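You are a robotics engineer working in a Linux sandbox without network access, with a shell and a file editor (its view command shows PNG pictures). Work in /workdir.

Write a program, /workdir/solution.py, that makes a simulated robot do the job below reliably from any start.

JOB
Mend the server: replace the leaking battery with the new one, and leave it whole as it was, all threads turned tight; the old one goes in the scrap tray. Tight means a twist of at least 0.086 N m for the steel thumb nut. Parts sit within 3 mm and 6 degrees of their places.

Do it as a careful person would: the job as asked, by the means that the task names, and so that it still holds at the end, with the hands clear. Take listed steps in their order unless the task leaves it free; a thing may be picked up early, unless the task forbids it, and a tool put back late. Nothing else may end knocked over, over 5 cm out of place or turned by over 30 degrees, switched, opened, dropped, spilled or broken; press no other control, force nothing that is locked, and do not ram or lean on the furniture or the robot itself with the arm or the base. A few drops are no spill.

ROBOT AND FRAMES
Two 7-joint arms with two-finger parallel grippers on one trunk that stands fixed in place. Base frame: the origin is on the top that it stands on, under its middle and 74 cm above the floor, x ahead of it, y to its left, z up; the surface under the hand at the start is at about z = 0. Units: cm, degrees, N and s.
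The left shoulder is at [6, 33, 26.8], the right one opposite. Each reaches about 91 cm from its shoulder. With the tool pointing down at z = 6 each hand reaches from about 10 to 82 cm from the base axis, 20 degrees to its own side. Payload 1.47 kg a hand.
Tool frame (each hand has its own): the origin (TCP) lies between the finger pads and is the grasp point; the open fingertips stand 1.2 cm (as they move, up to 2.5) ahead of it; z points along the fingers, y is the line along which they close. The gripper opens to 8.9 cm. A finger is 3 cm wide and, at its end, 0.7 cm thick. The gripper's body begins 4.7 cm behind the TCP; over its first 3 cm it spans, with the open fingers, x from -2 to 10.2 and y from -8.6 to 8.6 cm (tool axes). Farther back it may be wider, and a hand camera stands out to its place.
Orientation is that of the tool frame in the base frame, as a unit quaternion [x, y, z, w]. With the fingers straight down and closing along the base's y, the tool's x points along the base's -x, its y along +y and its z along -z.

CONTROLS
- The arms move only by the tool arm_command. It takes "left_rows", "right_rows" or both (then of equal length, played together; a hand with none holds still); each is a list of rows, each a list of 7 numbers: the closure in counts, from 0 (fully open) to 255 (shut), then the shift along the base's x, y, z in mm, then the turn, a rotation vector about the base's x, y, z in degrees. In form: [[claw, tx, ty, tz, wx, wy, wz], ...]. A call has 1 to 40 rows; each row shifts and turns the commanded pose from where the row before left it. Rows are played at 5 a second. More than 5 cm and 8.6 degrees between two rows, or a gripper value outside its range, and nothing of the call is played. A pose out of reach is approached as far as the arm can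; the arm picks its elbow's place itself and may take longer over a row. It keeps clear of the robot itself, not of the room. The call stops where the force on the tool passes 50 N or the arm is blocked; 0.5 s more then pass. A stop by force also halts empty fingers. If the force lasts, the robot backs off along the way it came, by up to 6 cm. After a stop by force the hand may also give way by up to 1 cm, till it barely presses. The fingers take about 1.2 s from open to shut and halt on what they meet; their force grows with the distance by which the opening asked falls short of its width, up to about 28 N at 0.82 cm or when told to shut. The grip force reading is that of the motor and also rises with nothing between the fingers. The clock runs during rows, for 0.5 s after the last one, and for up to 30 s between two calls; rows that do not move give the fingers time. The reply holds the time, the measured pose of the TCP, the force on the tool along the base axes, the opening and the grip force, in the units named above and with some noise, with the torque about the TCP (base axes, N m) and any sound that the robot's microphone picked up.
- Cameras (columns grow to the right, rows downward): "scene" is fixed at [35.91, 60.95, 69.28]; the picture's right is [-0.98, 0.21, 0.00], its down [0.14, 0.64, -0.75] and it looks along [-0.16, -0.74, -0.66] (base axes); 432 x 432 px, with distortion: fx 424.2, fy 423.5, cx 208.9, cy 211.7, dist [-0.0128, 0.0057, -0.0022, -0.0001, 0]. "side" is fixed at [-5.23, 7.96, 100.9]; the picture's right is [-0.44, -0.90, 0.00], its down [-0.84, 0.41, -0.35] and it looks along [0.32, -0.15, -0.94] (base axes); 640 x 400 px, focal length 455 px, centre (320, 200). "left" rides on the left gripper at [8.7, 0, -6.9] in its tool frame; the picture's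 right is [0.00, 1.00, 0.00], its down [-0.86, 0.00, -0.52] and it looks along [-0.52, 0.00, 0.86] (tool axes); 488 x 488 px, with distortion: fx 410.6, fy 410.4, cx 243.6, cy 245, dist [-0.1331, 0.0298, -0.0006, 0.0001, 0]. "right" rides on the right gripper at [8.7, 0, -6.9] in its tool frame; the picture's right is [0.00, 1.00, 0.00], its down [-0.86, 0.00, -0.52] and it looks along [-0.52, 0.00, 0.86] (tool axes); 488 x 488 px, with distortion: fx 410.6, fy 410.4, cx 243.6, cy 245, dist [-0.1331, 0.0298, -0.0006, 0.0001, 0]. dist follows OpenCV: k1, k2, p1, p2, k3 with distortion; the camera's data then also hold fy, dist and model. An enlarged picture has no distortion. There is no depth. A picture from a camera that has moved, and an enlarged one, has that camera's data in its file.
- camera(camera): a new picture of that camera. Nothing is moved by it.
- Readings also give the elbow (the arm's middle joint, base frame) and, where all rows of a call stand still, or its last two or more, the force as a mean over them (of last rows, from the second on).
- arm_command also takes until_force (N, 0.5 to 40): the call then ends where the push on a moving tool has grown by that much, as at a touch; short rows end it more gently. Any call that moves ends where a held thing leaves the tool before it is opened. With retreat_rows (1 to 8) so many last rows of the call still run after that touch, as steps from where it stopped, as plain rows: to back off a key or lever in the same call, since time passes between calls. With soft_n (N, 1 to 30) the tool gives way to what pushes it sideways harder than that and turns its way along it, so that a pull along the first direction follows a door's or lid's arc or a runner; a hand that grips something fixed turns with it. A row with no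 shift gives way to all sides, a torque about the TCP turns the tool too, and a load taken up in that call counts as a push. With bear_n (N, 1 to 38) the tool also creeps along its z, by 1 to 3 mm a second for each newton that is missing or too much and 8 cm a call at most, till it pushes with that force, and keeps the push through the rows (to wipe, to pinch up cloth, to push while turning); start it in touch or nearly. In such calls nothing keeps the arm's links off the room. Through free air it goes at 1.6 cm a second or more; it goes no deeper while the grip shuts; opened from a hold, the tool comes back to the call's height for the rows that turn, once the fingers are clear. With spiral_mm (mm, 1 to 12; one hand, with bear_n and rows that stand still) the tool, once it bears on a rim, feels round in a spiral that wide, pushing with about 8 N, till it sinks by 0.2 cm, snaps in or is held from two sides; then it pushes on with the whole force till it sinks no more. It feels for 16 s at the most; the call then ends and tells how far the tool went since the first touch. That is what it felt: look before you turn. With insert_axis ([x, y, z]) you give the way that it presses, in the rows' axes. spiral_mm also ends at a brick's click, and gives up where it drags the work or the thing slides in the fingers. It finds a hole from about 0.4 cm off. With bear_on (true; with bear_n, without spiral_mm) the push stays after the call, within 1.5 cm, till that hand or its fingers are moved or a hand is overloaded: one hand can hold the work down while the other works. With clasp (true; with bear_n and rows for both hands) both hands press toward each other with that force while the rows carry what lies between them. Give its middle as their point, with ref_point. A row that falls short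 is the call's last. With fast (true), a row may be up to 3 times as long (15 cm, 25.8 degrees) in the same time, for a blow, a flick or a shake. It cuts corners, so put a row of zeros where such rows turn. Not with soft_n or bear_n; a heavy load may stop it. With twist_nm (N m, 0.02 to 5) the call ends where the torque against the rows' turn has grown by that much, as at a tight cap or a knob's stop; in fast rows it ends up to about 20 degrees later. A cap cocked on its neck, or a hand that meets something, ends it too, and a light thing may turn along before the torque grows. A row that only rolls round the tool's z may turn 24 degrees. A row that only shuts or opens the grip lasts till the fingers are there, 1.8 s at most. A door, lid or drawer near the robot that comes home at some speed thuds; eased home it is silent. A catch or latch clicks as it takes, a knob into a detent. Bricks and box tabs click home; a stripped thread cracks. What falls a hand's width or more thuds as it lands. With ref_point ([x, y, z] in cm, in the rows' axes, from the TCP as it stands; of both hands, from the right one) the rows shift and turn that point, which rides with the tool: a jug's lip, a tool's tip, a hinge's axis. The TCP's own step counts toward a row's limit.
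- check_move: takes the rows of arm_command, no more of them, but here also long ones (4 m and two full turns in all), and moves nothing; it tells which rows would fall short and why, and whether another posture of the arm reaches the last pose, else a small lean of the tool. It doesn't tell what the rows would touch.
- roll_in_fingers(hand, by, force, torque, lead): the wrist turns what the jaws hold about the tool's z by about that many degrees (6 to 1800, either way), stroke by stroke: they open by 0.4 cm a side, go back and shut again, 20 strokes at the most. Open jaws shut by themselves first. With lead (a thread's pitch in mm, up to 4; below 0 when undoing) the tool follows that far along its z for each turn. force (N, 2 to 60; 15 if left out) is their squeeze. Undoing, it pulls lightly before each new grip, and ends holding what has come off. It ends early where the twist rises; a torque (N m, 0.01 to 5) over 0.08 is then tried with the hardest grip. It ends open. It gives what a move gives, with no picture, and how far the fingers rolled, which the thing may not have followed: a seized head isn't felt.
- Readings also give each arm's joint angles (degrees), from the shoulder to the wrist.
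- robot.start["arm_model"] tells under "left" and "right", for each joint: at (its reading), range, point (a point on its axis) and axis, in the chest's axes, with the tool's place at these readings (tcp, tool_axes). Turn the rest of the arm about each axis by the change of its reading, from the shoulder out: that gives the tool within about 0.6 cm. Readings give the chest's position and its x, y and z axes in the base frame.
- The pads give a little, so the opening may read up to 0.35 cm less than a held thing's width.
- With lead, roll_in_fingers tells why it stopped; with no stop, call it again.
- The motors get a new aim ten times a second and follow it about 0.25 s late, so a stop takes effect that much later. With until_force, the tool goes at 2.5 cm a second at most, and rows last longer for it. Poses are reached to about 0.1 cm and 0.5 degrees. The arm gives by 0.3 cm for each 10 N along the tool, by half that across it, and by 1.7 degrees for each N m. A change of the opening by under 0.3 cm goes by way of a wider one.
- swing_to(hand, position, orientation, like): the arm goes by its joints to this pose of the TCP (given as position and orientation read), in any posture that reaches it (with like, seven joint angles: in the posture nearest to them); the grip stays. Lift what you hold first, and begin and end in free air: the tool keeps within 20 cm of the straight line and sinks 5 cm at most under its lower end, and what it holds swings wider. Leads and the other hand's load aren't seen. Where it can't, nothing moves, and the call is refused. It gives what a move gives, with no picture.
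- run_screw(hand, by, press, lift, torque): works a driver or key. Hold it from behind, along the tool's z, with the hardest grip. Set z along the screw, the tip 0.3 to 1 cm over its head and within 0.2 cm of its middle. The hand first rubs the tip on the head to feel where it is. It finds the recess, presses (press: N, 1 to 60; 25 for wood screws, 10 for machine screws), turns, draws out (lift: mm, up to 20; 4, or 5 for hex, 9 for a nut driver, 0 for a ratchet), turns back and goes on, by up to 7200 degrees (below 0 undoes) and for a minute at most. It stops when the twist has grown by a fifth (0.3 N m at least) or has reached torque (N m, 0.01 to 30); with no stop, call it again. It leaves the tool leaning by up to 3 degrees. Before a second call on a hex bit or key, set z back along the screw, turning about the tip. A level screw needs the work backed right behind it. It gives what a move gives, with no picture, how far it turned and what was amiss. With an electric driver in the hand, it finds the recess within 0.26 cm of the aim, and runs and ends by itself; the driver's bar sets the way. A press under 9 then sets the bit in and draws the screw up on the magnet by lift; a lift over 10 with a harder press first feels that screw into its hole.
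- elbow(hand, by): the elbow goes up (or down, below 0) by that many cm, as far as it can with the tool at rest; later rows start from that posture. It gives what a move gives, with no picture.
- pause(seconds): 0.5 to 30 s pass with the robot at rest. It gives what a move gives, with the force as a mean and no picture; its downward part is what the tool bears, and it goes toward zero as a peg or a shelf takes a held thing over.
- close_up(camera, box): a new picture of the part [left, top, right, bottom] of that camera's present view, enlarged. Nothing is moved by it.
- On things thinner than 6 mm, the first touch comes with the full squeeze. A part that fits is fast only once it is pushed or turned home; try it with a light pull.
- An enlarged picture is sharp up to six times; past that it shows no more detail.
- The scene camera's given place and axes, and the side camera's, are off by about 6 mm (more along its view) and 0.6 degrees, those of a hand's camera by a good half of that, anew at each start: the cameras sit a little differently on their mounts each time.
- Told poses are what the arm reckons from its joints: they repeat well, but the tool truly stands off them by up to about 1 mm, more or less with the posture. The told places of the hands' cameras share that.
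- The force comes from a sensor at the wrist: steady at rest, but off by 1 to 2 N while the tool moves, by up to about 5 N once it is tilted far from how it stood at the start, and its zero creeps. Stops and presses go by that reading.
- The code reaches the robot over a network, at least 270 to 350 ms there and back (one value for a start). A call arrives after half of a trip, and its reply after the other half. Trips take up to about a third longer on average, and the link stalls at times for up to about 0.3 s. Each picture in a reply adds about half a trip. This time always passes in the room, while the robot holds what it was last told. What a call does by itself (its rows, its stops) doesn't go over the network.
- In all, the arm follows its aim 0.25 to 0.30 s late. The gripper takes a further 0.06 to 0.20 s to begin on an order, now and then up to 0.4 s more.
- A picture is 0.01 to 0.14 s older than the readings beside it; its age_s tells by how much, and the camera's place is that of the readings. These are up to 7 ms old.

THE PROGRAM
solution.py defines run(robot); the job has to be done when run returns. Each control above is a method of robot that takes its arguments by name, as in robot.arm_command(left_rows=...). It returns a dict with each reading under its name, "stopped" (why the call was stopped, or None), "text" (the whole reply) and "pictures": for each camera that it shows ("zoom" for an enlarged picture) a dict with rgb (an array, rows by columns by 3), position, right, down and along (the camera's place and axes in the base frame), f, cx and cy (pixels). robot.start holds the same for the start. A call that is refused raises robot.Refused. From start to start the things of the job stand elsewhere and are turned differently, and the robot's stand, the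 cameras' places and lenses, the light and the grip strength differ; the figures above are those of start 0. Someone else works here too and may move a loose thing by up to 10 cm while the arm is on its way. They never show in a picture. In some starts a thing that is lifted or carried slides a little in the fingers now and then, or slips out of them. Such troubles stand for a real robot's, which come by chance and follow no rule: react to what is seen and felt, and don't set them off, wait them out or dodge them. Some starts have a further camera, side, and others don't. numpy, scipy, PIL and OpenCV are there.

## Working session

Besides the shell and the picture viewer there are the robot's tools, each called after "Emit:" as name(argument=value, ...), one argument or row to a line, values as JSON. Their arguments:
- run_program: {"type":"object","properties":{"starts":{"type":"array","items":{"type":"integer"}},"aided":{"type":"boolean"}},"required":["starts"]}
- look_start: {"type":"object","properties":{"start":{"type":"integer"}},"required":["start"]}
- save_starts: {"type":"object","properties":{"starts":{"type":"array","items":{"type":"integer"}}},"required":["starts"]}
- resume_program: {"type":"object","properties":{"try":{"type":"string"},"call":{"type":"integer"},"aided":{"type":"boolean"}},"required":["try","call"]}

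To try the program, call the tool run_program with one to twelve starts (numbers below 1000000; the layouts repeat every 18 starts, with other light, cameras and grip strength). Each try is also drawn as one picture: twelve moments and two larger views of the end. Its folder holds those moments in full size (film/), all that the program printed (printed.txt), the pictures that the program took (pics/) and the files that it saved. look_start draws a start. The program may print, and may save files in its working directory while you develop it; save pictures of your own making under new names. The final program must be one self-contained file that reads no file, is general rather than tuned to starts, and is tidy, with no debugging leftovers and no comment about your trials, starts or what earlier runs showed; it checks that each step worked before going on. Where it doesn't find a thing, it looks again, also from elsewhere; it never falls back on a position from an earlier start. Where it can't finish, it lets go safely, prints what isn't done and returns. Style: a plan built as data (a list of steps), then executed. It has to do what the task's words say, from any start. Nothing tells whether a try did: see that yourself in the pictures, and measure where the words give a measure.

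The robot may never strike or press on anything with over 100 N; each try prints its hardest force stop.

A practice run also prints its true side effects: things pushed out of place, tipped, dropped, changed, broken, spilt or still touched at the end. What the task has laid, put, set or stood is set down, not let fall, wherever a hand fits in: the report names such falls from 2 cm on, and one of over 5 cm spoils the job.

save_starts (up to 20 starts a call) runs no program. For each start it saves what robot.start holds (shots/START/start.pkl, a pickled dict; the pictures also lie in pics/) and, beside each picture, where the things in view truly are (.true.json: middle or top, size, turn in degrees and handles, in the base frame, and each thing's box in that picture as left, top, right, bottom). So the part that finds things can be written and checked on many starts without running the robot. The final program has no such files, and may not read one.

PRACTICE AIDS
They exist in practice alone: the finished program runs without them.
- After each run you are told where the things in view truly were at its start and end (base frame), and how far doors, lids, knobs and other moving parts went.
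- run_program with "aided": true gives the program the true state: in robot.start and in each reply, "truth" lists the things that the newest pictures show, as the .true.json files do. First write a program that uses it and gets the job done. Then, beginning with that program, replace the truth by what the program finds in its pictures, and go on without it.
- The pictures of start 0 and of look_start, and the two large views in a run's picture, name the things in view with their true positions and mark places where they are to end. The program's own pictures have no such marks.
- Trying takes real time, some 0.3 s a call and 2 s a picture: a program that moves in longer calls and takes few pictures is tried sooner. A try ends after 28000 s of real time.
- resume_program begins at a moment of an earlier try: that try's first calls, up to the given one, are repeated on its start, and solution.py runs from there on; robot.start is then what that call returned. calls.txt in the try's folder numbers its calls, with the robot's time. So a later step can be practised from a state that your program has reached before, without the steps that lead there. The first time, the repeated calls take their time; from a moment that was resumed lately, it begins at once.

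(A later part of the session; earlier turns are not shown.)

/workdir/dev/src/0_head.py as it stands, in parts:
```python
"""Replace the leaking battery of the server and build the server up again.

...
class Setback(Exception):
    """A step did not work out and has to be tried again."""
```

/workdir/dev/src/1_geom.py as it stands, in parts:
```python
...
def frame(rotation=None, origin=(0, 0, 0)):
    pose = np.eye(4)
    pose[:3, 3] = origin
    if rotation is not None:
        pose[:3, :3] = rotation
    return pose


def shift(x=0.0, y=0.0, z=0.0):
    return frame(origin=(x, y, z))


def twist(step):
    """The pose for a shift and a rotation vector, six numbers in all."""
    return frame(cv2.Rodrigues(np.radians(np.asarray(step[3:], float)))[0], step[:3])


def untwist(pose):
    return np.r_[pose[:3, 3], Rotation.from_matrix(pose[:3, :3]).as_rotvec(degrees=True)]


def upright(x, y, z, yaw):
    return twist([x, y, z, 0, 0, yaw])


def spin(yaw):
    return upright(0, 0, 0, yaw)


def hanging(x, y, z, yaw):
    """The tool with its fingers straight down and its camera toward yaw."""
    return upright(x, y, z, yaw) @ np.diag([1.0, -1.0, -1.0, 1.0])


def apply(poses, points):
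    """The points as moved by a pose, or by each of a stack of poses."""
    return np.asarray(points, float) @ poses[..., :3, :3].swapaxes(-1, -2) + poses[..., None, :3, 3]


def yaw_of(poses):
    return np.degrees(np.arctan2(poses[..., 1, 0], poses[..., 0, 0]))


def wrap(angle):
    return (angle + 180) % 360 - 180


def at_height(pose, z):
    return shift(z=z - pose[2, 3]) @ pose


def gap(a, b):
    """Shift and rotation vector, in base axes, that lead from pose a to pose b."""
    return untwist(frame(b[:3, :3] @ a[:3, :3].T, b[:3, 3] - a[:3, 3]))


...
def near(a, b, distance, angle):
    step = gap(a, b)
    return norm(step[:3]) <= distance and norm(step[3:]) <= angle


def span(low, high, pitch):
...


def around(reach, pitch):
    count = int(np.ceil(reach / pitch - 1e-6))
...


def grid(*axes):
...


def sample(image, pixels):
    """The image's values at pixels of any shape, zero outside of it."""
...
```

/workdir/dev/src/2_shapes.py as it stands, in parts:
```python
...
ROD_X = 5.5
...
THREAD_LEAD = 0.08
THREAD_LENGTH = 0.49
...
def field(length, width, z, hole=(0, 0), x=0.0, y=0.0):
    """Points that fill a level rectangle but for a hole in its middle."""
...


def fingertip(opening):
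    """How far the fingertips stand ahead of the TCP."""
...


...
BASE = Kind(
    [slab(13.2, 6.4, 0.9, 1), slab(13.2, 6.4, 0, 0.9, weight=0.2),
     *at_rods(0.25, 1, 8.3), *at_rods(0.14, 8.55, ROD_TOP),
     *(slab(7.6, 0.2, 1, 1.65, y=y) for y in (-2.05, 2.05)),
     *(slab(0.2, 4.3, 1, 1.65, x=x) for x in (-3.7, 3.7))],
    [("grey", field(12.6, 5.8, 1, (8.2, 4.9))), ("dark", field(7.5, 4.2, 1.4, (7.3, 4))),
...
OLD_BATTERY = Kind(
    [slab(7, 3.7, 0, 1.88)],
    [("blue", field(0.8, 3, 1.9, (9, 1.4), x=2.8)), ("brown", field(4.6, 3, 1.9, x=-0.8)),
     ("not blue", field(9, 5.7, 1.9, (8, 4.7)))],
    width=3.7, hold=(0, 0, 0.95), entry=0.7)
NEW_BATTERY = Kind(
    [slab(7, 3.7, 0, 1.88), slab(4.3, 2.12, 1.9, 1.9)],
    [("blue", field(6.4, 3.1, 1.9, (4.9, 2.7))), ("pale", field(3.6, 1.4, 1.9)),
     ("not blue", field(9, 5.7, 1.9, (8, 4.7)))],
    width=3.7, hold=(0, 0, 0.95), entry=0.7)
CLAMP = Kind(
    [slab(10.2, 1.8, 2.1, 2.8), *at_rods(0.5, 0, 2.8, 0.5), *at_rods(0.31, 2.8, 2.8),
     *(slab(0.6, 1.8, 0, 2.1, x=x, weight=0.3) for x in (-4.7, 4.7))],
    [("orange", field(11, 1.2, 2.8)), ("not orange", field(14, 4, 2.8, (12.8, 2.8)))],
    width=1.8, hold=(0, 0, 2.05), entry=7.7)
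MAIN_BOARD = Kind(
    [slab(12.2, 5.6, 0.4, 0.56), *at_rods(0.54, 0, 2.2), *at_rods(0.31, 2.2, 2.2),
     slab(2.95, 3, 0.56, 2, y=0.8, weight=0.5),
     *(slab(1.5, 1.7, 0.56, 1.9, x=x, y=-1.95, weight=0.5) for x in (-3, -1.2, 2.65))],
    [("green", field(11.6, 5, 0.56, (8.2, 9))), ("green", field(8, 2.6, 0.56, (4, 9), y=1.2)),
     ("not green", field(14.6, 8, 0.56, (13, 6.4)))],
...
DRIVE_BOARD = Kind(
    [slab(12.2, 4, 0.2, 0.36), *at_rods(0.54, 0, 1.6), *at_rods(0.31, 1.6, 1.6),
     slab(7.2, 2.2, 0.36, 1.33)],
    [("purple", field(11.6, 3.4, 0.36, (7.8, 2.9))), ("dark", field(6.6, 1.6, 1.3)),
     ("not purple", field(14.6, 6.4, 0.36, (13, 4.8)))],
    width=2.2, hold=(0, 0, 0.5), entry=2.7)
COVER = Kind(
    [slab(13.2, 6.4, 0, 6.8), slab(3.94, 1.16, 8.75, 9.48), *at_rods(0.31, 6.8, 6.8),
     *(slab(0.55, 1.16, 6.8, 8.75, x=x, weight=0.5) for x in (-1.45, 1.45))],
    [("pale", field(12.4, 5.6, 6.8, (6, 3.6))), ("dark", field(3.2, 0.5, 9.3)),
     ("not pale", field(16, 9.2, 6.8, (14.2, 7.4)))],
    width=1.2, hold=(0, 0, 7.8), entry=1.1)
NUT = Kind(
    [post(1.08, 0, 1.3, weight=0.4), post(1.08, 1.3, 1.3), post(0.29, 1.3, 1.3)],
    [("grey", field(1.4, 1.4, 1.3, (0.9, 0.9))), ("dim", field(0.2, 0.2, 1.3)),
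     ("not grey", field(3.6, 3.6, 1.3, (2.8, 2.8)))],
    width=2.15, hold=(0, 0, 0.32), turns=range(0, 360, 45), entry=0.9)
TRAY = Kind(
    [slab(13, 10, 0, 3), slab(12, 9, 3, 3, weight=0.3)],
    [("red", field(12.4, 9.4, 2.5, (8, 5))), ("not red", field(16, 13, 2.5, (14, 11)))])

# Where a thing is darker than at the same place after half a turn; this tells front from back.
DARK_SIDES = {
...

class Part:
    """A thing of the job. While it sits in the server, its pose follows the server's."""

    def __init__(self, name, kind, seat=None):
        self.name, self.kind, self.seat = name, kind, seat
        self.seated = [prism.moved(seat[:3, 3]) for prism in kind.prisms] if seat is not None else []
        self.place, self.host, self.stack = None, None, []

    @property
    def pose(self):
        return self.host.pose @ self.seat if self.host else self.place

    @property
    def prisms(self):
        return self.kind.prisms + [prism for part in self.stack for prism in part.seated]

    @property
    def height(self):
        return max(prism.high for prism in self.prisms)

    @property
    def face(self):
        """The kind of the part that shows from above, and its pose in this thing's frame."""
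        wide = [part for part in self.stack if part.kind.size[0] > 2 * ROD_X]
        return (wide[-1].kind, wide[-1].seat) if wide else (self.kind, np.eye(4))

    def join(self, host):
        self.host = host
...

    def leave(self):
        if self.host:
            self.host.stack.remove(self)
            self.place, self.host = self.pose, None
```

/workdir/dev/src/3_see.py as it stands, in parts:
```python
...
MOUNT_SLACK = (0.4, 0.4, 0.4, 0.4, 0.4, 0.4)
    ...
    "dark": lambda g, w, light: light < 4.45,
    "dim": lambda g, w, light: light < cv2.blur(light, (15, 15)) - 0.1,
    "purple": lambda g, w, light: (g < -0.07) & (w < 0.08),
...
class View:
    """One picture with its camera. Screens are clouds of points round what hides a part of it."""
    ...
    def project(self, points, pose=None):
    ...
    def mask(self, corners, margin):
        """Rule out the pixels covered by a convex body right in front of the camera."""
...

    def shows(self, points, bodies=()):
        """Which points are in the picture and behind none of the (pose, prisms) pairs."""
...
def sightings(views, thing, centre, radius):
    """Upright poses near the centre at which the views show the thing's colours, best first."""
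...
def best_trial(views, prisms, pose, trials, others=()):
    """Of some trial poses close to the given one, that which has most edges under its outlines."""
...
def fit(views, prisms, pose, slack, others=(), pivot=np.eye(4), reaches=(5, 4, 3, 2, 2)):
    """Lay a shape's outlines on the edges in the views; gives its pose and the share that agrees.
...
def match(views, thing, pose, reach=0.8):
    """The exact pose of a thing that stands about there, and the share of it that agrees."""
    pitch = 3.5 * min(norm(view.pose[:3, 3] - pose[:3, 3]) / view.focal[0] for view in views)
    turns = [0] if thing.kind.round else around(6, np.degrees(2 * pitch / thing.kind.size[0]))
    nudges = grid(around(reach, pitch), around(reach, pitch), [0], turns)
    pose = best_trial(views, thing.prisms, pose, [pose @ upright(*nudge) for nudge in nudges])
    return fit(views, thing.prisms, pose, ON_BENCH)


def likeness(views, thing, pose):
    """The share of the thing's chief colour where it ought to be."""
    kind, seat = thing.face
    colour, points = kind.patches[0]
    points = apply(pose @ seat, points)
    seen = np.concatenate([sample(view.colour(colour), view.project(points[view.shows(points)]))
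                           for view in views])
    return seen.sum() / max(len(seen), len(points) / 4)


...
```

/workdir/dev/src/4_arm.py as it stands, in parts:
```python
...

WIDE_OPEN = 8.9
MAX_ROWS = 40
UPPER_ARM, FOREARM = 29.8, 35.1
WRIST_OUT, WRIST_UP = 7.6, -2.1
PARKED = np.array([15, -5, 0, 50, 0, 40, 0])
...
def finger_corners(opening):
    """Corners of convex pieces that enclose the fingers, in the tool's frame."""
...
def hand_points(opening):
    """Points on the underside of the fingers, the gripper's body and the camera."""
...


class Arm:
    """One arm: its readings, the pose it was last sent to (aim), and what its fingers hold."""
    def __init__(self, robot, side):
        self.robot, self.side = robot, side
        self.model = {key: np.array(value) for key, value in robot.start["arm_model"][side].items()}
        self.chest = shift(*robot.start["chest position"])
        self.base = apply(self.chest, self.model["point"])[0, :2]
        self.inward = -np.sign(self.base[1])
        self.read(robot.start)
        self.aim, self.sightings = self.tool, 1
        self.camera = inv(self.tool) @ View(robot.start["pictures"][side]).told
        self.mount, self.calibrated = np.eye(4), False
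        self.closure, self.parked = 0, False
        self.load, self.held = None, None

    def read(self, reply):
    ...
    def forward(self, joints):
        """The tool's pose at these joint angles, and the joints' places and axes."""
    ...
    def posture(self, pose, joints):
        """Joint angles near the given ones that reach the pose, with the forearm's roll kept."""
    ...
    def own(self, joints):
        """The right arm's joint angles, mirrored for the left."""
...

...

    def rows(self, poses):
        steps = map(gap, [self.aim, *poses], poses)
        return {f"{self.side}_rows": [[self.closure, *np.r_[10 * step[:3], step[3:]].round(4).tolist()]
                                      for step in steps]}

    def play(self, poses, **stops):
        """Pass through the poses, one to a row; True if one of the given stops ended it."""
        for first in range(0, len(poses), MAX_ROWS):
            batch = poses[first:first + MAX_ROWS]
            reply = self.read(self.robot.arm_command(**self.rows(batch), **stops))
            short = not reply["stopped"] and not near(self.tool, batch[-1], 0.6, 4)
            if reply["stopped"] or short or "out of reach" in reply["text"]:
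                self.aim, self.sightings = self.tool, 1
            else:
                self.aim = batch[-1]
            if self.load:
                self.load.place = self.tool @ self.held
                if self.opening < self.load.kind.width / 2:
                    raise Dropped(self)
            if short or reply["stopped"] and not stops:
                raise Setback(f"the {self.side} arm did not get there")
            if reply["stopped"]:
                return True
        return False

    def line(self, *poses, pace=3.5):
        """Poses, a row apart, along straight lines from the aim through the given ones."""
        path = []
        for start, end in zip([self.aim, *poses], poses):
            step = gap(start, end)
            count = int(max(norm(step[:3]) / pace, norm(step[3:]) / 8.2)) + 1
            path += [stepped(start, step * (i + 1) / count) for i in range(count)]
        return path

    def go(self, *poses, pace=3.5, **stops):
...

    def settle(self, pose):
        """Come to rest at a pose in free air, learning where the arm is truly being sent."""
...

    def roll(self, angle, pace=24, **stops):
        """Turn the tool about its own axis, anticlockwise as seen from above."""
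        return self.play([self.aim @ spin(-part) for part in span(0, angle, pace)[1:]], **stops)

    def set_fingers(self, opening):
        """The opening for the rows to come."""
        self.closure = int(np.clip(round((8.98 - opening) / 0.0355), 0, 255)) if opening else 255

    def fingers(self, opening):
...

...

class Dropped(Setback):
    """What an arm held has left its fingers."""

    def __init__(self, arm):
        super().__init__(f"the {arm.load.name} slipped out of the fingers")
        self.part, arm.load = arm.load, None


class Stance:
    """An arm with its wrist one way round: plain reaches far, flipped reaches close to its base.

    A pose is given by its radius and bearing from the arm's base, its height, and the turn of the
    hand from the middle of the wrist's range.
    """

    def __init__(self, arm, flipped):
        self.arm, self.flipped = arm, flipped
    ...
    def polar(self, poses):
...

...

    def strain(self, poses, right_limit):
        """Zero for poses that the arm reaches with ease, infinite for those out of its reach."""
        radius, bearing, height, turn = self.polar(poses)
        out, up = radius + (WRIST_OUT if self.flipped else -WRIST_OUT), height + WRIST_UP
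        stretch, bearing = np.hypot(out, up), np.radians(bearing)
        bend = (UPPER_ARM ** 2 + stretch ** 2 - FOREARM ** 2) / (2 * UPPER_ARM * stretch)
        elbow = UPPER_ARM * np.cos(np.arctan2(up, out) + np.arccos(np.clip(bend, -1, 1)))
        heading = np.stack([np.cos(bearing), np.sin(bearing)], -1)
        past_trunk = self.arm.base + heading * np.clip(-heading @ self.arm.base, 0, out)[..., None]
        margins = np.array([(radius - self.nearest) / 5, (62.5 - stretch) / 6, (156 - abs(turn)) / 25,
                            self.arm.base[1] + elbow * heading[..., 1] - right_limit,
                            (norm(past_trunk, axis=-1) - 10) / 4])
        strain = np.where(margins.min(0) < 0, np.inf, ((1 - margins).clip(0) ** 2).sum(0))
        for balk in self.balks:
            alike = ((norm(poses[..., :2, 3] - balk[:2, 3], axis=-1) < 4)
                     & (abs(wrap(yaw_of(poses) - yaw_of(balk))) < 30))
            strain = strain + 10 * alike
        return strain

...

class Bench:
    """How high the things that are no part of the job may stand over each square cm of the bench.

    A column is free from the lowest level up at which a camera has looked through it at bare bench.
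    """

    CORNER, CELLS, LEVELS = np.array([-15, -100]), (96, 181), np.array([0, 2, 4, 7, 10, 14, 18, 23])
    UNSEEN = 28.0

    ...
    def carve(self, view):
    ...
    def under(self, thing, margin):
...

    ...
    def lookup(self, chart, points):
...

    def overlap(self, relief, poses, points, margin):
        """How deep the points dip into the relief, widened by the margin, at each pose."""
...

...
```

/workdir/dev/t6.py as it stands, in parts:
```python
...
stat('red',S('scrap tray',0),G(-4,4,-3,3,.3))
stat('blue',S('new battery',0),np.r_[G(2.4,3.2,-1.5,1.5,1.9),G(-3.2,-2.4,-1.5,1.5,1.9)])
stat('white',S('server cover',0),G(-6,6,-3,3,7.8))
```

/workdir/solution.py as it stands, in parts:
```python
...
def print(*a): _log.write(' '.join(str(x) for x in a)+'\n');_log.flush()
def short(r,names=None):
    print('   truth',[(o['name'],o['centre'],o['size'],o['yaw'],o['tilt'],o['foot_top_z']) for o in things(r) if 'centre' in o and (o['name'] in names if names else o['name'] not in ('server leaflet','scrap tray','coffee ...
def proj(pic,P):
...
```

```bash
cd /workdir/dev; python - <<'EOF'
import re
def sub(f,a,b):
    s=open(f).read();assert a in s,(f,a);open(f,'w').write(s.replace(a,b))
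sub('src/1_geom.py','''    return twist([x, y, z, 0, 0, yaw])
''','''    """A level pose, or a stack of them if arrays are given."""
    cos, sin = np.cos(np.radians(yaw)), np.sin(np.radians(yaw))
    cells = np.broadcast_arrays(cos, -sin, 0, x, sin, cos, 0, y, 0, 0, 1, z, 0, 0, 0, 1)
    return np.stack(cells, -1).reshape(*cells[0].shape, 4, 4)
''')
s=open('src/2_shapes.py').read()
a=s.index('# Where a thing is darker');b=s.index('class Part')
s=s[:a]+'''# Patches that tell front from back: the window, the side without ports, the label's longer line.
FRONT_MARKS = {
    COVER: ("dark", grid(span(-3.8, 3.8, 0.4), [-3.2], span(3.6, 4.6, 0.3))),
    MAIN_BOARD: ("green", field(6.2, 1.0, 1.9, (5, 9), y=1.6)),
    NEW_BATTERY: ("dim", grid([*span(-1.7, -1.1, 0.06), *span(1.1, 1.7, 0.06)],
                              span(-0.65, -0.25, 0.1), [1.9])),
}


'''+s[b:]
s=s.replace("self.place, self.host, self.stack = None, None, []","self.place, self.host, self.stack = None, None, []\n        self.lost, self.undone = False, 0.0")
s=s.replace("        return self.host.pose @ self.seat if self.host else self.place","        if self.host:\n            return self.host.pose @ self.seat @ shift(z=self.undone)\n        return self.place")
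open('src/2_shapes.py','w').write(s)
s=open('src/3_see.py').read()
a=s.index('def likeness')
s=s[:a]+'''def colour_share(views, thing, pose, patch, unseen):
    """How much of a patch on a thing at this pose has its colour; unseen if it is out of sight."""
    colour, points = patch
    points, bodies = apply(pose @ thing.face[1], points), [(pose, thing.prisms)]
    seen = np.concatenate([sample(view.colour(colour), view.project(points[view.shows(points, bodies)]))
                           for view in views])
    return seen.mean() if len(seen) > len(points) / 6 else unseen


def likeness(views, thing, pose):
    return colour_share(views, thing, pose, thing.face[0].patches[0], 0.0)


def faces_backward(views, thing, pose):
    mark = FRONT_MARKS.get(thing.face[0])
    return bool(mark) and (colour_share(views, thing, pose @ spin(180), mark, 0.35)
                           > colour_share(views, thing, pose, mark, 0.35) + 0.2)


'''
s=s.replace("light < cv2.blur(light, (15, 15)) - 0.1","cv2.morphologyEx(light, cv2.MORPH_BLACKHAT, np.ones((21, 21))) > 0.1")
s=s.replace("[pose @ upright(*nudge) for nudge in nudges]","pose @ upright(*nudges.T)")
open('src/3_see.py','w').write(s)
s=open('src/4_arm.py').read()
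a=s.index('    @property\n    def gate');b=s.index('    def strain')
s=s[:a]+'''    @property
    def gate(self):
        """A pose high over the middle of the bench, where the arm has room to change posture."""
        return self.pose(39, 45 * self.arm.inward, HIGH, 0)

    def swing(self, pose):
        """Take up this stance at the pose, with the elbow up."""
        guess = np.array([15, 15, -25, 80, -165, -85, 0] if self.flipped else [0, 0, 0, 100, 0, 80, 0])
        guess = self.arm.own(guess) + np.eye(7)[0] * self.polar(pose)[1]
        self.arm.swing(pose, self.arm.posture(pose, guess))

'''+s[b:]
s=s.replace("WIDE_OPEN = 8.9\n","WIDE_OPEN = 8.9\nHIGH = 33.0\n")
s=s.replace('''    def rows(self, poses):''','''    def park(self):
        """Raise the arm out of the other one's way."""
        if not self.parked:
            self.swing(self.forward(self.own(PARKED))[0], self.own(PARKED))
            self.parked = True

    def rows(self, poses):''')
a=s.index('    def roll(');b=s.index('    def set_fingers')
s=s[:a]+'''    def roll(self, opening, angle, rise=0.0, **stops):
        """Set the fingers, then turn the tool about its own axis, anticlockwise from above."""
        self.set_fingers(opening)
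        turns = shift(z=rise) @ self.aim @ spin(-span(0, angle, 23.9))
        return self.play([self.aim, *turns], **stops)

'''+s[b:]
a=s.index('        path = []\n        for t in np.linspace(0, 1, count + 1)');b=s.index('class Bench')
s=s[:a]+'''        _, bearings, _, turns = np.linspace(first, last, count + 1).T
        radii = norm(np.linspace(start[:2, 3], end[:2, 3], count + 1) - self.arm.base, axis=1)
        path = self.pose(np.maximum(radii, least), bearings, 0, turns)
        return np.array([at_height(start, 0), *path, at_height(end, 0)])


'''+s[b:]
open('src/4_arm.py','w').write(s)
EOF
cat > src/5_job.py <<'EOF'
# ---------------------------------------------------------------------------- the job

AGREES = 0.42
FINGER_ROOM = 1.4
GENTLE_PACE = 0.15
TOUCH = 3.0
TIGHT = 0.14

PARTS = [
    ("server", BASE, None),
    ("scrap tray", TRAY, None),
    ("new battery", NEW_BATTERY, shift(z=1)),
    ("leaking battery", OLD_BATTERY, shift(z=1)),
    ("battery clamp", CLAMP, shift(z=1)),
    ("main board", MAIN_BOARD, shift(z=3.8)),
    ("drive board", DRIVE_BOARD, shift(z=6)),
    ("cover", COVER, shift(z=1)),
    ("left nut", NUT, shift(-ROD_X, 0, 7.8)),
    ("right nut", NUT, shift(ROD_X, 0, 7.8)),
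]

Choice = namedtuple("Choice", "cost stance grip goal")


class Job:
    def __init__(self, robot):
        self.robot = robot
        self.arms = [Arm(robot, side) for side in ("right", "left")]
        self.stances = [Stance(arm, flipped) for flipped in (False, True) for arm in self.arms]
        self.stance, self.view = None, None
        self.bench = Bench(self.arms)
        self.parts = {name: Part(name, kind, seat) for name, kind, seat in PARTS}
        self.server, self.tray, self.spare, *built_in = self.parts.values()
        for part in built_in:
            part.join(self.server)

    @property
    def arm(self):
        return self.stance.arm

    # ---- getting about

    def standing(self, *but):
        return [part for part in self.parts.values() if part.place is not None and not part.host
                and part is not self.arm.load and part not in but]

    def relief(self, *but):
        return self.bench.relief(self.standing(*but))

    def envelope(self):
        points = hand_points(self.arm.opening)
        if self.arm.load:
            points = np.r_[points, apply(self.arm.held, self.arm.load.kind.footprint)]
        return points

    def hover(self, pose):
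        """The lowest pose over the given one that is clear of everything."""
        return shift(z=max(self.bench.overlap(self.relief(), pose, self.envelope(), 1) + 1.5, 2)) @ pose

    def awkwardness(self, stance, poses, opening, relief, lift=0.0):
        """The cost of working at these poses: strain on the arm, and things in the hand's way."""
        limit = self.bench.right_limit
        strain = np.maximum(stance.strain(poses, limit), stance.strain(shift(z=lift) @ poses, limit))
        relief, points = np.maximum(relief, self.bench.columns), hand_points(opening)
        return (strain + 20 * (self.bench.overlap(relief, poses, points, 0)).clip(0, 2)
                + (self.bench.overlap(relief, poses, points, 2)).clip(0, 1))

    def travel(self, pose):
        arm = self.arm
        route = self.stance.route(arm.aim, pose)
        needed = self.bench.overlap(self.relief(), route, self.envelope(), 1).max() + 1.5
        route[:, 2, 3] = np.maximum(np.linspace(arm.aim[2, 3], pose[2, 3], len(route)), min(needed, HIGH))
        path = arm.line(*route, pose)
        if len(path) > 8 and not arm.reaches(path):
            self.stance.balks.append(pose)
            raise Setback(f"the {arm.side} arm cannot reach there")
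        arm.play(path)

    def adopt(self, stance):
        if stance is not self.stance:
            self.travel(self.stance.gate)
            if stance.arm is not self.arm:
                self.arm.park()
            stance.swing(stance.gate)
            self.stance = stance

    def change_cost(self, stance):
        return 0.8 * (stance is not self.stance) + 0.5 * (not stance.arm.calibrated) + 0.3 * stance.flipped

    # ---- looking

    def picture(self):
        arm = self.arm
        self.view = arm.picture()
        if arm.load:
            for prism in arm.load.prisms:
                self.view.mask(apply(arm.tool @ arm.held, prism.corners), 6)
        self.bench.carve(self.view)
        return self.view

    def panorama(self):
        """Views of the whole bench from high up, with both hands."""
        views = []
        for stance in self.stances[:2]:
            self.adopt(stance)
            self.arm.set_fingers(WIDE_OPEN)
            for radius, bearing, turns in ((39, 45, span(-110, 110, 55)), (34, 0, span(110, -110, 55))):
                for turn in turns:
                    self.travel(stance.pose(radius, bearing * self.arm.inward, HIGH, turn))
                    views.append(self.picture())
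        return views

    def ring(self, stance, thing, height, ahead):
        """The poses round a thing, facing it from above, that a stance can take, in their order."""
        poses = hanging(*thing.pose[:2, 3], height, np.arange(0, 360, 15)) @ shift(x=ahead)
        usable = ((self.awkwardness(stance, poses, WIDE_OPEN, self.relief()) < 5)
                  & (self.bench.overlap(self.relief(), poses, self.envelope(), 2) < -1.5))
        return sorted(poses[usable], key=lambda pose: stance.polar(pose)[3])

    def views_from(self, poses, count):
        views = []
        for index in np.unique(np.linspace(0, len(poses) - 1, min(count, len(poses))).round()):
            if not self.arm.load:
                self.arm.set_fingers(WIDE_OPEN)
            self.travel(poses[int(index)])
            views.append(self.picture())
        return views

    def recognise(self, views, thing, centre, radius):
        """Find a thing in the views and note its place; False if it is not there."""
        twins = [part.pose for part in self.standing(thing) if part.kind is thing.kind]
        found = []
        for guess in sightings(views, thing, centre, radius):
            top = apply(guess, thing.kind.footprint + UP * thing.height)
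            ranked = sorted(views, key=lambda view: -view.shows(top).mean() ** 2
                            / norm(view.pose[:3, 3] - guess[:3, 3]))
            if not any(near(guess, twin, 1.5, 180) for twin in twins):
                found += [match([view], thing, guess, 1.2) for view in ranked[:3]]
        pose, share = max(found, key=lambda result: result[1], default=(None, 0))
        if share < AGREES:
            return False
        if thing.place is not None and abs(wrap(yaw_of(pose) - yaw_of(thing.place))) > 90:
            pose = pose @ spin(180)
        thing.place = pose @ spin(180 * faces_backward(views, thing, pose))
        thing.lost = False
        return True

    def find(self, thing):
        """Look for a thing round where it was, and failing that, all over the bench."""
        stances = [self.stance] if self.arm.load else self.stances
        self.adopt(max(stances, key=lambda stance: min(len(self.ring(stance, thing, 27, 7)), 6)
                       - self.change_cost(stance)))
        views = self.views_from(self.ring(self.stance, thing, 27, 7), 4)
        if views and self.recognise(views, thing, thing.pose[:2, 3], 15):
            return
        if self.arm.load:
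            self.lay_aside(self.arm.load)
        if not self.recognise(self.panorama(), thing, thing.pose[:2, 3], 45):
            raise Setback(f"the {thing.name} is nowhere to be seen")

    def vantage(self, thing, pose):
        """A pose near the given one from which the camera sees the thing past fingers and load."""
        arm = self.arm
        offsets = grid((0, -3, -6, -9, 3, 6), (0, -4, 4, -8, 8, -12, 12), (0, -3, -7))
        poses = self.hover(pose) @ upright(*offsets.T, 0)
        sight = View(self.robot.start["pictures"][arm.side], arm.mount)
        sight.told = arm.camera
        for corners in finger_corners(arm.opening if arm.load else WIDE_OPEN):
            sight.mask(corners, 6)
        for prism in arm.load.prisms if arm.load else ():
            sight.mask(apply(arm.held, prism.corners), 6)
        points = apply(thing.pose, np.concatenate([prism.edges[::7, :3] for prism in thing.prisms]))
        clear = cv2.blur(sight.clear, (41, 41), borderType=cv2.BORDER_CONSTANT)
        shown = sample(clear, sight.project(apply(inv(poses), points))).mean(1)
        relief = self.relief()
        cost = (0.1 * self.awkwardness(self.stance, poses, arm.opening, relief) - shown
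                + 0.1 * (self.bench.overlap(relief, poses, self.envelope(), 1) + 1.4).clip(0)
                + 0.012 * norm(offsets, axis=1))
        return self.hover(shift(z=-2) @ poses[cost.argmin()])

    def inspect(self, thing, pose):
        """Measure where exactly a thing stands, from near the pose at which it is to be worked on."""
        if not self.arm.load:
            self.arm.set_fingers(WIDE_OPEN)
        self.travel(self.vantage(thing, pose))
        views = [self.picture()]
        found, share = match(views, thing, thing.pose)
        if share < AGREES or likeness(views, thing, found) < 0.15:
            thing.lost = True
            raise Setback(f"the {thing.name} is not where it was")
        thing.place = found
        if faces_backward(views, thing, found):
            thing.place = found @ spin(180)
            raise Setback(f"the {thing.name} faces the other way")

    def calibrate(self, thing):
        """Learn how the camera truly sits on the hand, from views all round a thing."""
        arm = self.arm
        if arm.calibrated:
            return
        views = (self.views_from(self.ring(self.stance, thing, thing.height + 13, 7), 3)
                 + self.views_from(self.ring(self.stance, thing, thing.height + 4, -1)[::-1], 4))
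        alone = [match([view], thing, thing.pose, 1.5) for view in views]
        views, poses = zip(*[(view, pose) for view, (pose, share) in zip(views, alone) if share > 0.3],
                           (None, None))
        views, poses = views[:-1], poses[:-1]
        if len(views) >= 4:
            rows = np.concatenate([np.c_[np.eye(2), -view.told[:2, :3]] for view in views])
            solved = np.linalg.lstsq(rows, np.ravel([pose[:2, 3] for pose in poses]), rcond=0.05)[0]
            for view in views:
                view.mount = shift(*solved[2:])
            pose = upright(*solved[:2], 0, yaw_of(poses[-1]))
            pose, share = fit(views, thing.prisms, pose, (1, 1, 0.001, 0.1, 0.1, 5, *MOUNT_SLACK),
                              reaches=(9, 7, 5, 4, 3, 2, 2))
            if share > AGREES:
                thing.place = pose @ spin(180 * faces_backward(views, thing, pose))
                arm.mount, arm.calibrated = views[0].mount, True
                return
        thing.lost = True
        raise Setback(f"the views of the {thing.name} do not agree")

    def measure_hold(self):
        """See how the load sits in the fingers; True if it has not slid."""
        arm, part = self.arm, self.arm.load
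        views = [arm.picture()]
        before = arm.tool @ arm.held
        pinch = arm.tool @ shift(z=fingertip(arm.opening) - 0.5)
        slides = grid(around(1.2, 0.12), [0], span(-0.36, 1.2, 0.12), [0],
                      around(18, 15 / part.kind.size[0]), [0])
        pivot = inv(before) @ pinch
        pose, share = fit(views, part.prisms, before, (0.05, 0.03, 0.03, 0.2, 0.4, 0.4), pivot=pivot)
        if share < 0.6:
            trials = [pinch @ twist(slide) @ inv(pivot) for slide in slides]
            guess = best_trial(views, part.prisms, before, trials)
            slid = fit(views, part.prisms, guess, (0.3, 0.05, 0.3, 0.5, 5, 1), pivot=pivot)
            pose, share = slid if slid[1] > share + 0.08 else (pose, share)
        arm.held = inv(arm.tool) @ pose
        return near(before @ pivot, pose @ pivot, 0.15, 2)

    # ---- choosing

    def spots(self, part):
        """Free places on the bench for a part, and what speaks against each."""
        relief = np.maximum(self.relief(part), self.bench.columns)
        free = ndimage.distance_transform_edt(relief == 0)
        centre = self.server.pose[:2, 3]
        x, y, yaw = grid(span(4, 52, 2), centre[1] + around(44, 2), range(0, 360, 30)).T
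        poses = upright(x, y, 0, yaw)[y > self.bench.right_limit + 3]
        room = self.bench.lookup(free, apply(poses, part.kind.footprint)).min(1)
        wanted = 12 if part.height > 5 else 6
        cost = 0.3 * (wanted - room).clip(0) + 0.06 * norm(poses[:, :2, 3] - centre, axis=1)
        return poses[room >= 3], cost[room >= 3]

    def options(self, part, poses, host):
        """For each stance and grip, the cost of handling the part at each of the poses."""
        arm, relief = self.arm, self.relief(part, host)
        lift = part.kind.entry + 2 if host is self.server else 9
        ways = itertools.product(self.stances, part.kind.grips)
        return [(stance, grip, self.awkwardness(stance, poses @ grip, part.kind.width + FINGER_ROOM,
                                                relief, max(lift, 5)))
                for stance, grip in ([(self.stance, inv(arm.held))] if arm.load is part else ways)]

    def choose(self, part, goals, costs, host=None):
        """The least awkward way to take the part from where it is to one of the goals."""
        taking = self.options(part, part.pose, part.host)
        choices = [Choice(np.inf, None, None, None)]
        for (stance, grip, take), (_, _, put) in zip(taking, self.options(part, goals, host)):
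            total = costs + put + (0 if self.arm.load is part else take + self.change_cost(stance))
            if len(total):
                choices.append(Choice(total.min(), stance, grip, goals[total.argmin()]))
        return min(choices, key=lambda choice: choice.cost)

    def fetch(self, part, goals, costs, host=None):
        """Take a part up so that it can be put at one of the goals, and tell which.

        If no single grip serves for that, the part is first set down where another one does.
        """
        choice = self.choose(part, goals, costs, host)
        if choice.cost > 9 and host:
            load, self.arm.load = self.arm.load, None
            spots, spot_costs = self.spots(part)
            onward = np.min([take + put.min() for (_, _, take), (_, _, put) in
                             zip(self.options(part, spots, None), self.options(part, goals, host))], 0)
            self.arm.load = load
            relay = self.choose(part, spots, spot_costs + onward + 5)
            if relay.cost < choice.cost:
                self.pick(part, relay)
                self.set_down(part, relay.goal)
                choice = self.choose(part, goals, costs, host)
        if not choice.stance:
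            raise Setback(f"no arm can bring the {part.name} to its place")
        self.pick(part, choice)
        return choice.goal

    # ---- handling

    def grasp(self, part, pose):
        arm = self.arm
        arm.set_fingers(part.kind.width + FINGER_ROOM)
        self.travel(self.hover(pose))
        if not arm.reaches(arm.line(pose)):
            self.stance.balks.append(pose)
            raise Setback(f"the {arm.side} arm cannot get down to the {part.name}")
        arm.settle(at_height(pose, part.pose[2, 3] + part.height + 3))
        if arm.go(pose, pace=0.4, until_force=2 * TOUCH):
            raise Setback(f"the fingers met something on their way to the {part.name}")
        arm.fingers(0)
        if abs(arm.opening - part.kind.width) > 0.35:
            raise Setback(f"the fingers missed the {part.name}")

    def pick(self, part, choice):
        if self.arm.load is part:
            return
        self.adopt(choice.stance)
        arm, host, before = self.arm, part.host, part.pose
        self.calibrate(host or part)
        self.inspect(host or part, before @ choice.grip)
        if not near(before, part.pose, 3, 15):
            raise Setback(f"the {part.name} lies differently")
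        self.grasp(part, part.pose @ choice.grip)
        grasped = arm.aim
        part.leave()
        arm.load, arm.held = part, inv(arm.tool) @ part.pose
        if arm.go(shift(z=part.kind.entry + 0.5 if host else 0.5) @ grasped, pace=0.4, until_force=5):
            arm.go(grasped, pace=GENTLE_PACE, until_force=2 * TOUCH)
            arm.load = None
            if host:
                part.join(host)
            raise Setback(f"the {part.name} sticks")

    def lower(self, goal, above, force=TOUCH):
        """Lower the load to that height over its goal, or until it touches; gives its height."""
        arm = self.arm
        arm.go(shift(z=above) @ goal @ inv(arm.held), pace=GENTLE_PACE, until_force=force)
        return arm.load.pose[2, 3] - goal[2, 3]

    def poise(self, goal, above):
        """Bring the load exactly over its goal, allowing for how it sits in the fingers."""
        arm = self.arm
        self.travel(self.hover(goal @ inv(arm.held)))
        self.measure_hold()
        if not arm.reaches(arm.line(goal @ inv(arm.held))):
            self.stance.balks.append(goal @ inv(arm.held))
            raise Setback(f"the {arm.side} arm cannot get down there")
        arm.settle(shift(z=above) @ goal @ inv(arm.held))

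    def release(self):
        arm = self.arm
        arm.load = None
        arm.fingers(min(arm.opening + FINGER_ROOM, WIDE_OPEN))
        arm.go(at_height(arm.aim, min(self.hover(arm.aim)[2, 3], HIGH)))

    def set_down(self, part, goal):
        self.poise(goal, 3.2 if goal[2, 3] > 0.1 else 2.2)
        if abs(self.lower(goal, -0.9)) > 0.6:
            self.bench.heights[self.bench.under(part, 0)] += 2
            raise Setback(f"the {part.name} did not come to rest at the right height")
        part.place, part.undone = goal, 0.0
        self.release()

    def insert(self, part, seat, depth):
        """Lower the load into the server, to that height over the seat or until it touches."""
        arm = self.arm
        for nudge in ((0, 0), (0, 0), (0.12, 0), (-0.12, 0), (0, 0.12), (0, -0.12)):
            self.inspect(self.server, self.server.pose @ seat @ inv(arm.held))
            goal = self.server.pose @ seat @ shift(*nudge)
            self.poise(goal, max(part.kind.entry, part.height - 1.8) + 0.4)
            height = self.lower(goal, depth - 0.4)
            if height > depth + 0.2:
                height = self.lower(goal, depth - 0.4, 2 * TOUCH)
            if height < depth + 0.2:
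                return
            arm.go(self.hover(arm.aim), pace=0.5)
        raise Setback(f"the {part.name} does not go into the server")

    def sits(self, part):
        """Look whether a part sits in its place in the server."""
        self.inspect(self.server, at_height(self.arm.aim, 0))
        rest = self.server.kind.prisms + [prism for other in self.server.stack if other is not part
                                          for prism in other.seated]
        pose, share = fit([self.view], part.prisms, part.pose, (0.1, 0.1, 0.1, 1, 1, 2),
                          [(self.server.pose, rest)])
        return share > 0.3 and near(pose, part.pose, 0.25, 4)

    # ---- nuts

    def sweep(self, stance, nut):
        """The longest run of hand turns that are free at a nut, clockwise end first, and its cost."""
        radius, bearing, height, _ = stance.polar(
            self.server.pose @ nut.seat @ shift(z=nut.undone) @ NUT.grips[0])
        poses = stance.pose(radius, bearing, height, around(150, 10))
        cost = self.awkwardness(stance, poses, NUT.width + FINGER_ROOM, self.relief(self.server), 5)
        runs, count = ndimage.label(cost < 6)
        if not count:
            return poses[:0], np.inf
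        run = runs == np.bincount(runs)[1:].argmax() + 1
        return poses[run], np.median(cost[run]) + 60 / run.sum() ** 1.0

    def take_hold(self, nut, end):
        """Grip a nut on its rod with the wrist at one end of its sweep; gives the sweep's angle."""
        self.adopt(min(self.stances, key=lambda stance: self.sweep(stance, nut)[1]
                       + self.change_cost(stance)))
        self.calibrate(self.server)
        poses, _ = self.sweep(self.stance, nut)
        if len(poses) < 6:
            raise Setback(f"no hand has room to turn the {nut.name}")
        before = nut.pose
        self.inspect(self.server, poses[2 if end == 0 else -3])
        self.grasp(nut, shift(*gap(before, nut.pose)[:2]) @ poses[end])
        return 10.0 * (len(poses) - 1)

    def turns_tight(self):
        """Turn the gripped nut on in small steps; True once the measured twist is high enough."""
        arm = self.arm
        twists = []
        for angle in [0] * 3 + [-3] * 20:
            arm.go(arm.aim @ spin(-angle))
            twists.append(arm.torque[2])
            rise = np.mean(twists[-2:]) - np.mean(twists[:3])
            if rise > TIGHT or len(twists) > 12 and rise < 0.04:
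                break
        return rise > TIGHT

    # ---- the steps

    def survey(self):
        if not self.stance:
            for stance in self.stances[1::-1]:
                stance.swing(stance.pose(39, stance.polar(stance.arm.tool)[1], HIGH, 0))
                if stance is not self.stances[0]:
                    stance.arm.park()
            self.stance = self.stances[0]
        views = self.panorama()
        for thing in (self.server, self.tray, self.spare):
            if not self.recognise(views, thing, (25, 0), 70):
                raise Setback(f"the {thing.name} is nowhere to be seen")
            self.bench.heights[self.bench.under(thing, 2 + thing.height / 4)] = 0

    def unscrew(self, nut):
        if not nut.host:
            return
        stroke = self.take_hold(nut, 0)
        arm, turned = self.arm, nut.undone / THREAD_LEAD * 360
        while turned < 2 * THREAD_LENGTH / THREAD_LEAD * 360:
            rise = min(stroke / 360 * THREAD_LEAD, THREAD_LENGTH - nut.undone)
            arm.roll(0, stroke, rise)
            turned, nut.undone, gripping = turned + stroke, nut.undone + rise, arm.aim
            if abs(arm.opening - NUT.width) > 0.35:
                raise Setback(f"the fingers lost the {nut.name}")
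            if turned > THREAD_LENGTH / THREAD_LEAD * 360 + 60:
                if not arm.go(shift(z=0.7) @ gripping, pace=0.08, until_force=2.5):
                    nut.leave()
                    arm.load, arm.held = nut, inv(NUT.grips[0])
                    arm.go(self.hover(arm.aim), pace=1)
                    return
                arm.go(gripping)
            arm.roll(NUT.width + 0.9, -stroke)
        raise Setback(f"the {nut.name} does not come off")

    def lay_aside(self, part):
        self.set_down(part, self.fetch(part, *self.spots(part)))

    def scrap(self, part):
        x, yaw = grid((0, -1, 1), range(0, 360, 30)).T
        places = upright(x, 0, 0.3, yaw)
        goal = self.fetch(part, self.tray.pose @ places, 0.2 * abs(x) + 0.3 * (yaw % 180 > 0), self.tray)
        place = inv(self.tray.pose) @ goal
        self.inspect(self.tray, goal @ inv(self.arm.held))
        self.set_down(part, self.tray.pose @ place)

    def put_in(self, part):
        self.fetch(part, (self.server.pose @ part.seat)[None], np.zeros(1), self.server)
        self.insert(part, part.seat, 0)
        part.join(self.server)
        self.release()
        if not self.sits(part):
            raise Setback(f"the {part.name} does not sit right")

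    def start_nut(self, nut):
        seats = self.server.pose @ nut.seat @ spin(np.arange(0, 360, 30))
        self.fetch(nut, seats, np.zeros(len(seats)), self.server)
        arm = self.arm
        poses, _ = self.sweep(self.stance, nut)
        if len(poses) < 6:
            raise Setback(f"the hand has no room to turn the {nut.name}")
        self.insert(nut, nut.seat @ spin(yaw_of(poses[-1] @ arm.held) - yaw_of(self.server.pose)),
                    THREAD_LENGTH)
        turns = span(0, -10.0 * (len(poses) - 1), 8)
        axis = frame(origin=nut.pose[:3, 3])
        arm.play(list(axis @ upright(0, 0, turns / 360 * THREAD_LEAD - 0.04, turns) @ inv(axis) @ arm.aim),
                 twist_nm=0.12)
        nut.join(self.server)
        nut.undone = THREAD_LENGTH + turns[-1] / 360 * THREAD_LEAD
        self.release()

    def tighten(self, nut):
        stroke = self.take_hold(nut, -1)
        arm, start = self.arm, shift(z=-nut.undone) @ self.arm.aim
        for _ in range(int(2 * THREAD_LENGTH / THREAD_LEAD * 360 / stroke)):
            snug = arm.roll(0, -stroke, -min(stroke / 360 * THREAD_LEAD, nut.undone), twist_nm=0.09)
            turned = (yaw_of(start) - yaw_of(arm.tool) + 20) % 360 - 20
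            nut.undone = max(nut.undone - turned / 360 * THREAD_LEAD, 0)
            if snug:
                arm.fingers(NUT.width + 0.9)
                arm.go(shift(z=nut.undone) @ start @ spin(turned))
            arm.roll(NUT.width + 0.9, turned)
            if snug:
                arm.fingers(0)
                tight = self.turns_tight()
                arm.fingers(NUT.width + 0.9)
                if tight:
                    nut.undone = 0.0
                    self.release()
                    if not self.sits(nut):
                        raise Setback(f"the {nut.name} is not down on the cover")
                    return
                arm.go(shift(z=nut.undone) @ start)
        raise Setback(f"the {nut.name} does not get tight")

    def withdraw(self):
        self.travel(self.stance.gate)

    # ---- setbacks

    def recover(self):
        """Get the hand clear, and find whatever is no longer where it was."""
        if not self.stance:
            return
        if self.arm.load:
            self.arm.go(self.hover(shift(z=-2) @ self.arm.aim), pace=1)
        else:
            self.release()
        for part in self.parts.values():
            if part.lost:
                self.find(part)

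    def attempt(self, step):
        """Carry out a step, trying again after setbacks; gives the last of them if it fails."""
        trouble = None
        for _ in range(ATTEMPTS):
            try:
                if trouble:
                    self.recover()
                return step.action(self, *(self.parts[name] for name in step.parts))
            except (Setback, self.robot.Refused) as setback:
                trouble = setback
        return trouble

    def give_up(self):
        try:
            if self.stance and self.arm.load:
                self.lay_aside(self.arm.load)
            if self.stance:
                self.release()
                self.withdraw()
        except (Setback, self.robot.Refused) as setback:
            print(f"Could not clear up: {setback}.")


# ---------------------------------------------------------------------------- the plan

Step = namedtuple("Step", "words action parts", defaults=[()])

ATTEMPTS = 7
NUTS = ["left nut", "right nut"]
LAYERS = ["cover", "drive board", "main board", "battery clamp"]
PLAN = [
    Step("find the server, the new battery and the scrap tray", Job.survey),
    *(step for nut in NUTS for step in (Step(f"unscrew the {nut}", Job.unscrew, [nut]),
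                                        Step(f"lay the {nut} aside", Job.lay_aside, [nut]))),
    *(Step(f"lay the {layer} aside", Job.lay_aside, [layer]) for layer in LAYERS),
    Step("put the leaking battery in the scrap tray", Job.scrap, ["leaking battery"]),
    Step("put in the new battery", Job.put_in, ["new battery"]),
    *(Step(f"put back the {layer}", Job.put_in, [layer]) for layer in reversed(LAYERS)),
    *(step for nut in NUTS for step in (Step(f"start the {nut} on its rod", Job.start_nut, [nut]),
                                        Step(f"tighten the {nut}", Job.tighten, [nut]))),
    Step("take the hands clear", Job.withdraw),
]


def run(robot):
    job = Job(robot)
    for index, step in enumerate(PLAN):
        trouble = job.attempt(step)
        if trouble:
            job.give_up()
            print(f"Stopped: {trouble}. Not done: {'; '.join(left.words for left in PLAN[index:])}.")
            return
    print("The server is mended.")
EOF
python - <<'EOF'
s=open('src/4_arm.py').read()
a=s.index('class Dropped');b=s.index('class Stance')
s=s[:a]+s[b:]
s=s.replace('''                    raise Dropped(self)
''','''                    part, self.load = self.load, None
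                    part.lost = True
                    raise Setback(f"the {part.name} slipped out of the fingers")
''')
open('src/4_arm.py','w').write(s)
EOF
cat > shim.py <<'EOF'


# ======== dev shim
import time as _time, traceback as _tb, pickle as _pk, functools as _ft
np.set_printoptions(precision=2,suppress=True,linewidth=200)
_log=open('log.txt','w');_S={'n':0,'t':0,'pic':0}
def L(*a): _log.write(' '.join(str(x) for x in a)+'\n');_log.flush()
def _f(x):
    if isinstance(x,Part): return x.name
    if isinstance(x,Stance): return x.arm.side+('F' if x.flipped else 'N')
    if isinstance(x,np.ndarray) and x.shape==(4,4):
        z=x[:3,2]*np.sign(x[2,2]);return '<%.2f %.2f %.2f y%.1f t%.1f,%.1f>'%(*x[:3,3],yaw_of(x),*np.degrees(z[:2]))
    if isinstance(x,np.ndarray) and x.size>8: return 'arr%s'%(x.shape,)
    if isinstance(x,(float,np.floating)): return '%.2f'%x
    if isinstance(x,(list,tuple)): 
        if len(x) and isinstance(x[0],View): return 'v'+','.join(str(getattr(v,'n','?')) for v in x[:7])
        if len(x) and isinstance(x[0],Prism): return 'P%d'%len(x)
        return '('+' '.join(_f(y) for y in x[:8])+')'
    return str(x)
def _wrap(owner,name,pre=False,nargs=9):
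    fn=owner[name] if isinstance(owner,dict) else getattr(owner,name)
    k=0 if isinstance(owner,dict) else 1
    def w(*a,**kw):
        if pre: L(' >',name,*map(_f,a[k:k+nargs]))
        t=_time.process_time();r=fn(*a,**kw);t=_time.process_time()-t
        if not pre or r is not None: L(' =',name,*map(_f,a[k:k+nargs]),'->',_f(r),'(%.1fs)'%t if t>1 else '')
        return r
    if isinstance(owner,dict): owner[name]=w
    else: setattr(owner,name,w)
class _Proxy:
    def __init__(s,r): s.r=r;s.start=r.start;s.Refused=r.Refused
    def __getattr__(s,name):
        def call(**kw):
            _S['n']+=1
            try: r=getattr(s.r,name)(**kw)
            except Exception as e: L('  #%d'%_S['n'],name,'REFUSED',e,str(kw)[:300]);raise
            h=kw.get('hand') or kw.get('camera') or ('left' if 'left_rows' in kw else 'right')
            if name=='check_move':
                if 'fall short' in r['text']: L('  #%d'%_S['n'],'CHECK',r['text'][:400])
            elif 'time_s' in r:
                T=frame(Rotation.from_quat(r[h+'_orientation']).as_matrix(),r[h+'_position'])
                ex=[l for l in r['text'].split('\n') if l and not l.startswith(('left_','right_','chest','time_s','left joints','right joints','stopped','truth'))]
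                L('  #%d'%_S['n'],'t%.0f'%r['time_s'],name[:5],h[0],len(kw.get(h+'_rows',[])),{k:v for k,v in kw.items() if k in('until_force','twist_nm','bear_n','spiral_mm','soft_n')} or '',_f(T),'w',r[h+'_gripper_width'],'F',r[h+'_contact_force'],'Tz',r[h+'_torque'][2],'q',[round(a) for a in r[h+'_joint angles']],'el',[round(a) for a in r[h+'_elbow']],('STOP '+r['stopped'][8:110]) if r['stopped'] else '',ex or '')
            if name in('camera','close_up') and r.get('truth'):
                t=r['truth'];t=t['things'] if isinstance(t,dict) else t
                L('  #%d'%_S['n'],'truth',[(o['name'].split()[-2][:4]+o['name'].split()[-1][:4],o['centre'],o['yaw'],o['tilt']) for o in t if 'centre' in o and o['name'] not in ('server leaflet','coffee mug')])
            return r
        return call
_vi=View.__init__
def _vinit(s,*a,**k): _vi(s,*a,**k);s.n=_S['n']
View.__init__=_vinit
_ap=Arm.picture
def _picture(s):
    v=_ap(s);job=_S['job']
    st={p.name:(p.place,p.host and p.host.name,p.undone) for p in job.parts.values()}
    _pk.dump(dict(rgb=cv2.imencode('.png',v.rgb.astype(np.uint8))[1],told=v.told,mount=v.mount,focal=v.focal,centre=v.centre,lens=v.lens,tool=s.tool,opening=s.opening,side=s.side,cal=s.calibrated,load=s.load and s.load.name,held=s.held,parts=st,stack=[p.name for p in job.server.stack],n=_S['n']),_S['views']);_S['views'].flush()
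    return v
Arm.picture=_picture
for _n in ('sightings','faces_backward','likeness'): _wrap(globals(),_n,nargs=2)
_wrap(globals(),'fit',nargs=3)
for _n in 'adopt find inspect calibrate grasp poise set_down insert recover give_up'.split():
    if hasattr(Job,_n): _wrap(Job,_n,True)
for _n in 'lower sits turns_tight take_hold'.split():
    if hasattr(Job,_n): _wrap(Job,_n)
_wrap(Job,'choose',nargs=1)
_mh=Job.measure_hold
def _mhold(s,*a):
    b=s.arm.held;r=_mh(s,*a);L(' = HOLD',s.arm.load.name,_f(b),'change',gap(b,s.arm.held),r);return r
Job.measure_hold=_mhold
def _sinit(s,*a): Exception.__init__(s,*a);L('!! SETBACK',*a);_S.setdefault('sb',[]).append('#%d %s'%(_S['n'],a[0]))
Setback.__init__=_sinit
_at=Job.attempt
def _attempt(s,step):
    _S['job']=s;L('== STEP',step.words,'call',_S['n'])
    r=_at(s,step)
    _pk.dump((s.bench.heights,s.bench.mat),open('bench.pkl','wb'))
    if step.action is Job.survey: _pk.dump((s.bench.heights,s.bench.mat),open('bench0.pkl','wb'));L('limit',s.bench.right_limit)
    L('mounts',[untwist(a.mount) for a in s.arms]) if step.action is Job.unscrew or step.action is Job.withdraw else 0
    if _STOP and _STOP in step.words: raise SystemExit
    return r
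Job.attempt=_attempt
_run=run
def run(robot):
    _S['views']=open('views.pkl','wb');t=_time.time()
    try: _run(_Proxy(robot))
    except SystemExit: pass
    except Exception: L(_tb.format_exc());print(_tb.format_exc()[-600:])
    print('setbacks:',_S.get('sb',[])[:12],'cpu %.0f wall %.0f'%(_time.process_time(),_time.time()-t))
EOF
cat > mk.sh <<'EOF'
#!/bin/bash
cd /workdir/dev
cat src/*.py > sol.py
if [ "$1" = final ]; then cp sol.py ../solution.py; else (cat sol.py shim.py; echo "_STOP='$1'") > ../solution.py; fi
python -m pyflakes sol.py 2>/dev/null; python -c "import sol" && wc -l sol.py
EOF
chmod +x mk.sh; ./mk.sh "find the server"; python - <<'EOF'
from util import *
from sol import *
np.set_printoptions(precision=1,suppress=True,linewidth=200)
class R: start=start(14)
J=Job(R)
for st in J.stances:
    a=st.arm
    print(gap(a.tool,a.forward(a.joints)[0]))
    a.swing=lambda p,q:(print(q,gap(p,a.forward(q)[0])),print(np.array([a.forward(a.own(PARKED)*(1-t)+q*t)[0][:3,3] for t in np.linspace(0,1,8)]).T))
    st.swing(st.gate)
EOF
```

```text
1409 sol.py
[ 0.  0.  0. -0.  0.  0.]
[ 45.  -17.3   0.  117.8   0.   79.4   0. ] [-0. -0.  0.  0. -0. -0.]
[[ 49.8  53.2  54.3  53.4  50.4  45.9  40.1  33.6]
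 [-21.3 -16.5 -11.9  -8.   -5.1  -3.6  -3.7  -5.4]
 [ 95.9  87.2  77.7  67.9  58.2  48.9  40.4  33. ]]
[ 0.  -0.   0.  -0.1 -0.  -0. ]
[ 45.  -17.3  -0.  117.8   0.   79.4   0. ] [-0. -0.  0. -0. -0. -0.]
[[49.8 55.7 58.7 58.6 55.5 49.8 42.2 33.6]
 [44.7 38.6 31.  23.  15.7  9.8  6.3  5.4]
 [95.9 87.2 77.7 67.9 58.2 48.9 40.4 33. ]]
[ 0.  0.  0. -0.  0.  0.]
[  85.2   18.5  -54.2   84.8 -165.   -84.3  -14. ] [-0. -0.  0. -0.  0. -0.]
[[ 49.8  53.3  54.3  52.9  49.2  43.7  38.1  33.6]
 [-21.3 -19.5 -10.9   1.4  11.4  13.7   6.8  -5.4]
 [ 95.9  96.6  94.4  86.1  71.3  53.3  38.8  33. ]]
[ 0.  -0.   0.  -0.1 -0.  -0. ]
[  4.8  18.5  54.1  84.8 165.  -84.3  14. ] [-0. -0.  0.  0.  0. -0.]
[[49.8 55.1 59.1 64.2 67.7 64.4 51.9 33.6]
 [44.7 35.6 32.  30.7 27.  19.3 10.6  5.4]
 [95.9 96.6 94.4 86.2 71.3 53.3 38.8 33. ]]
```

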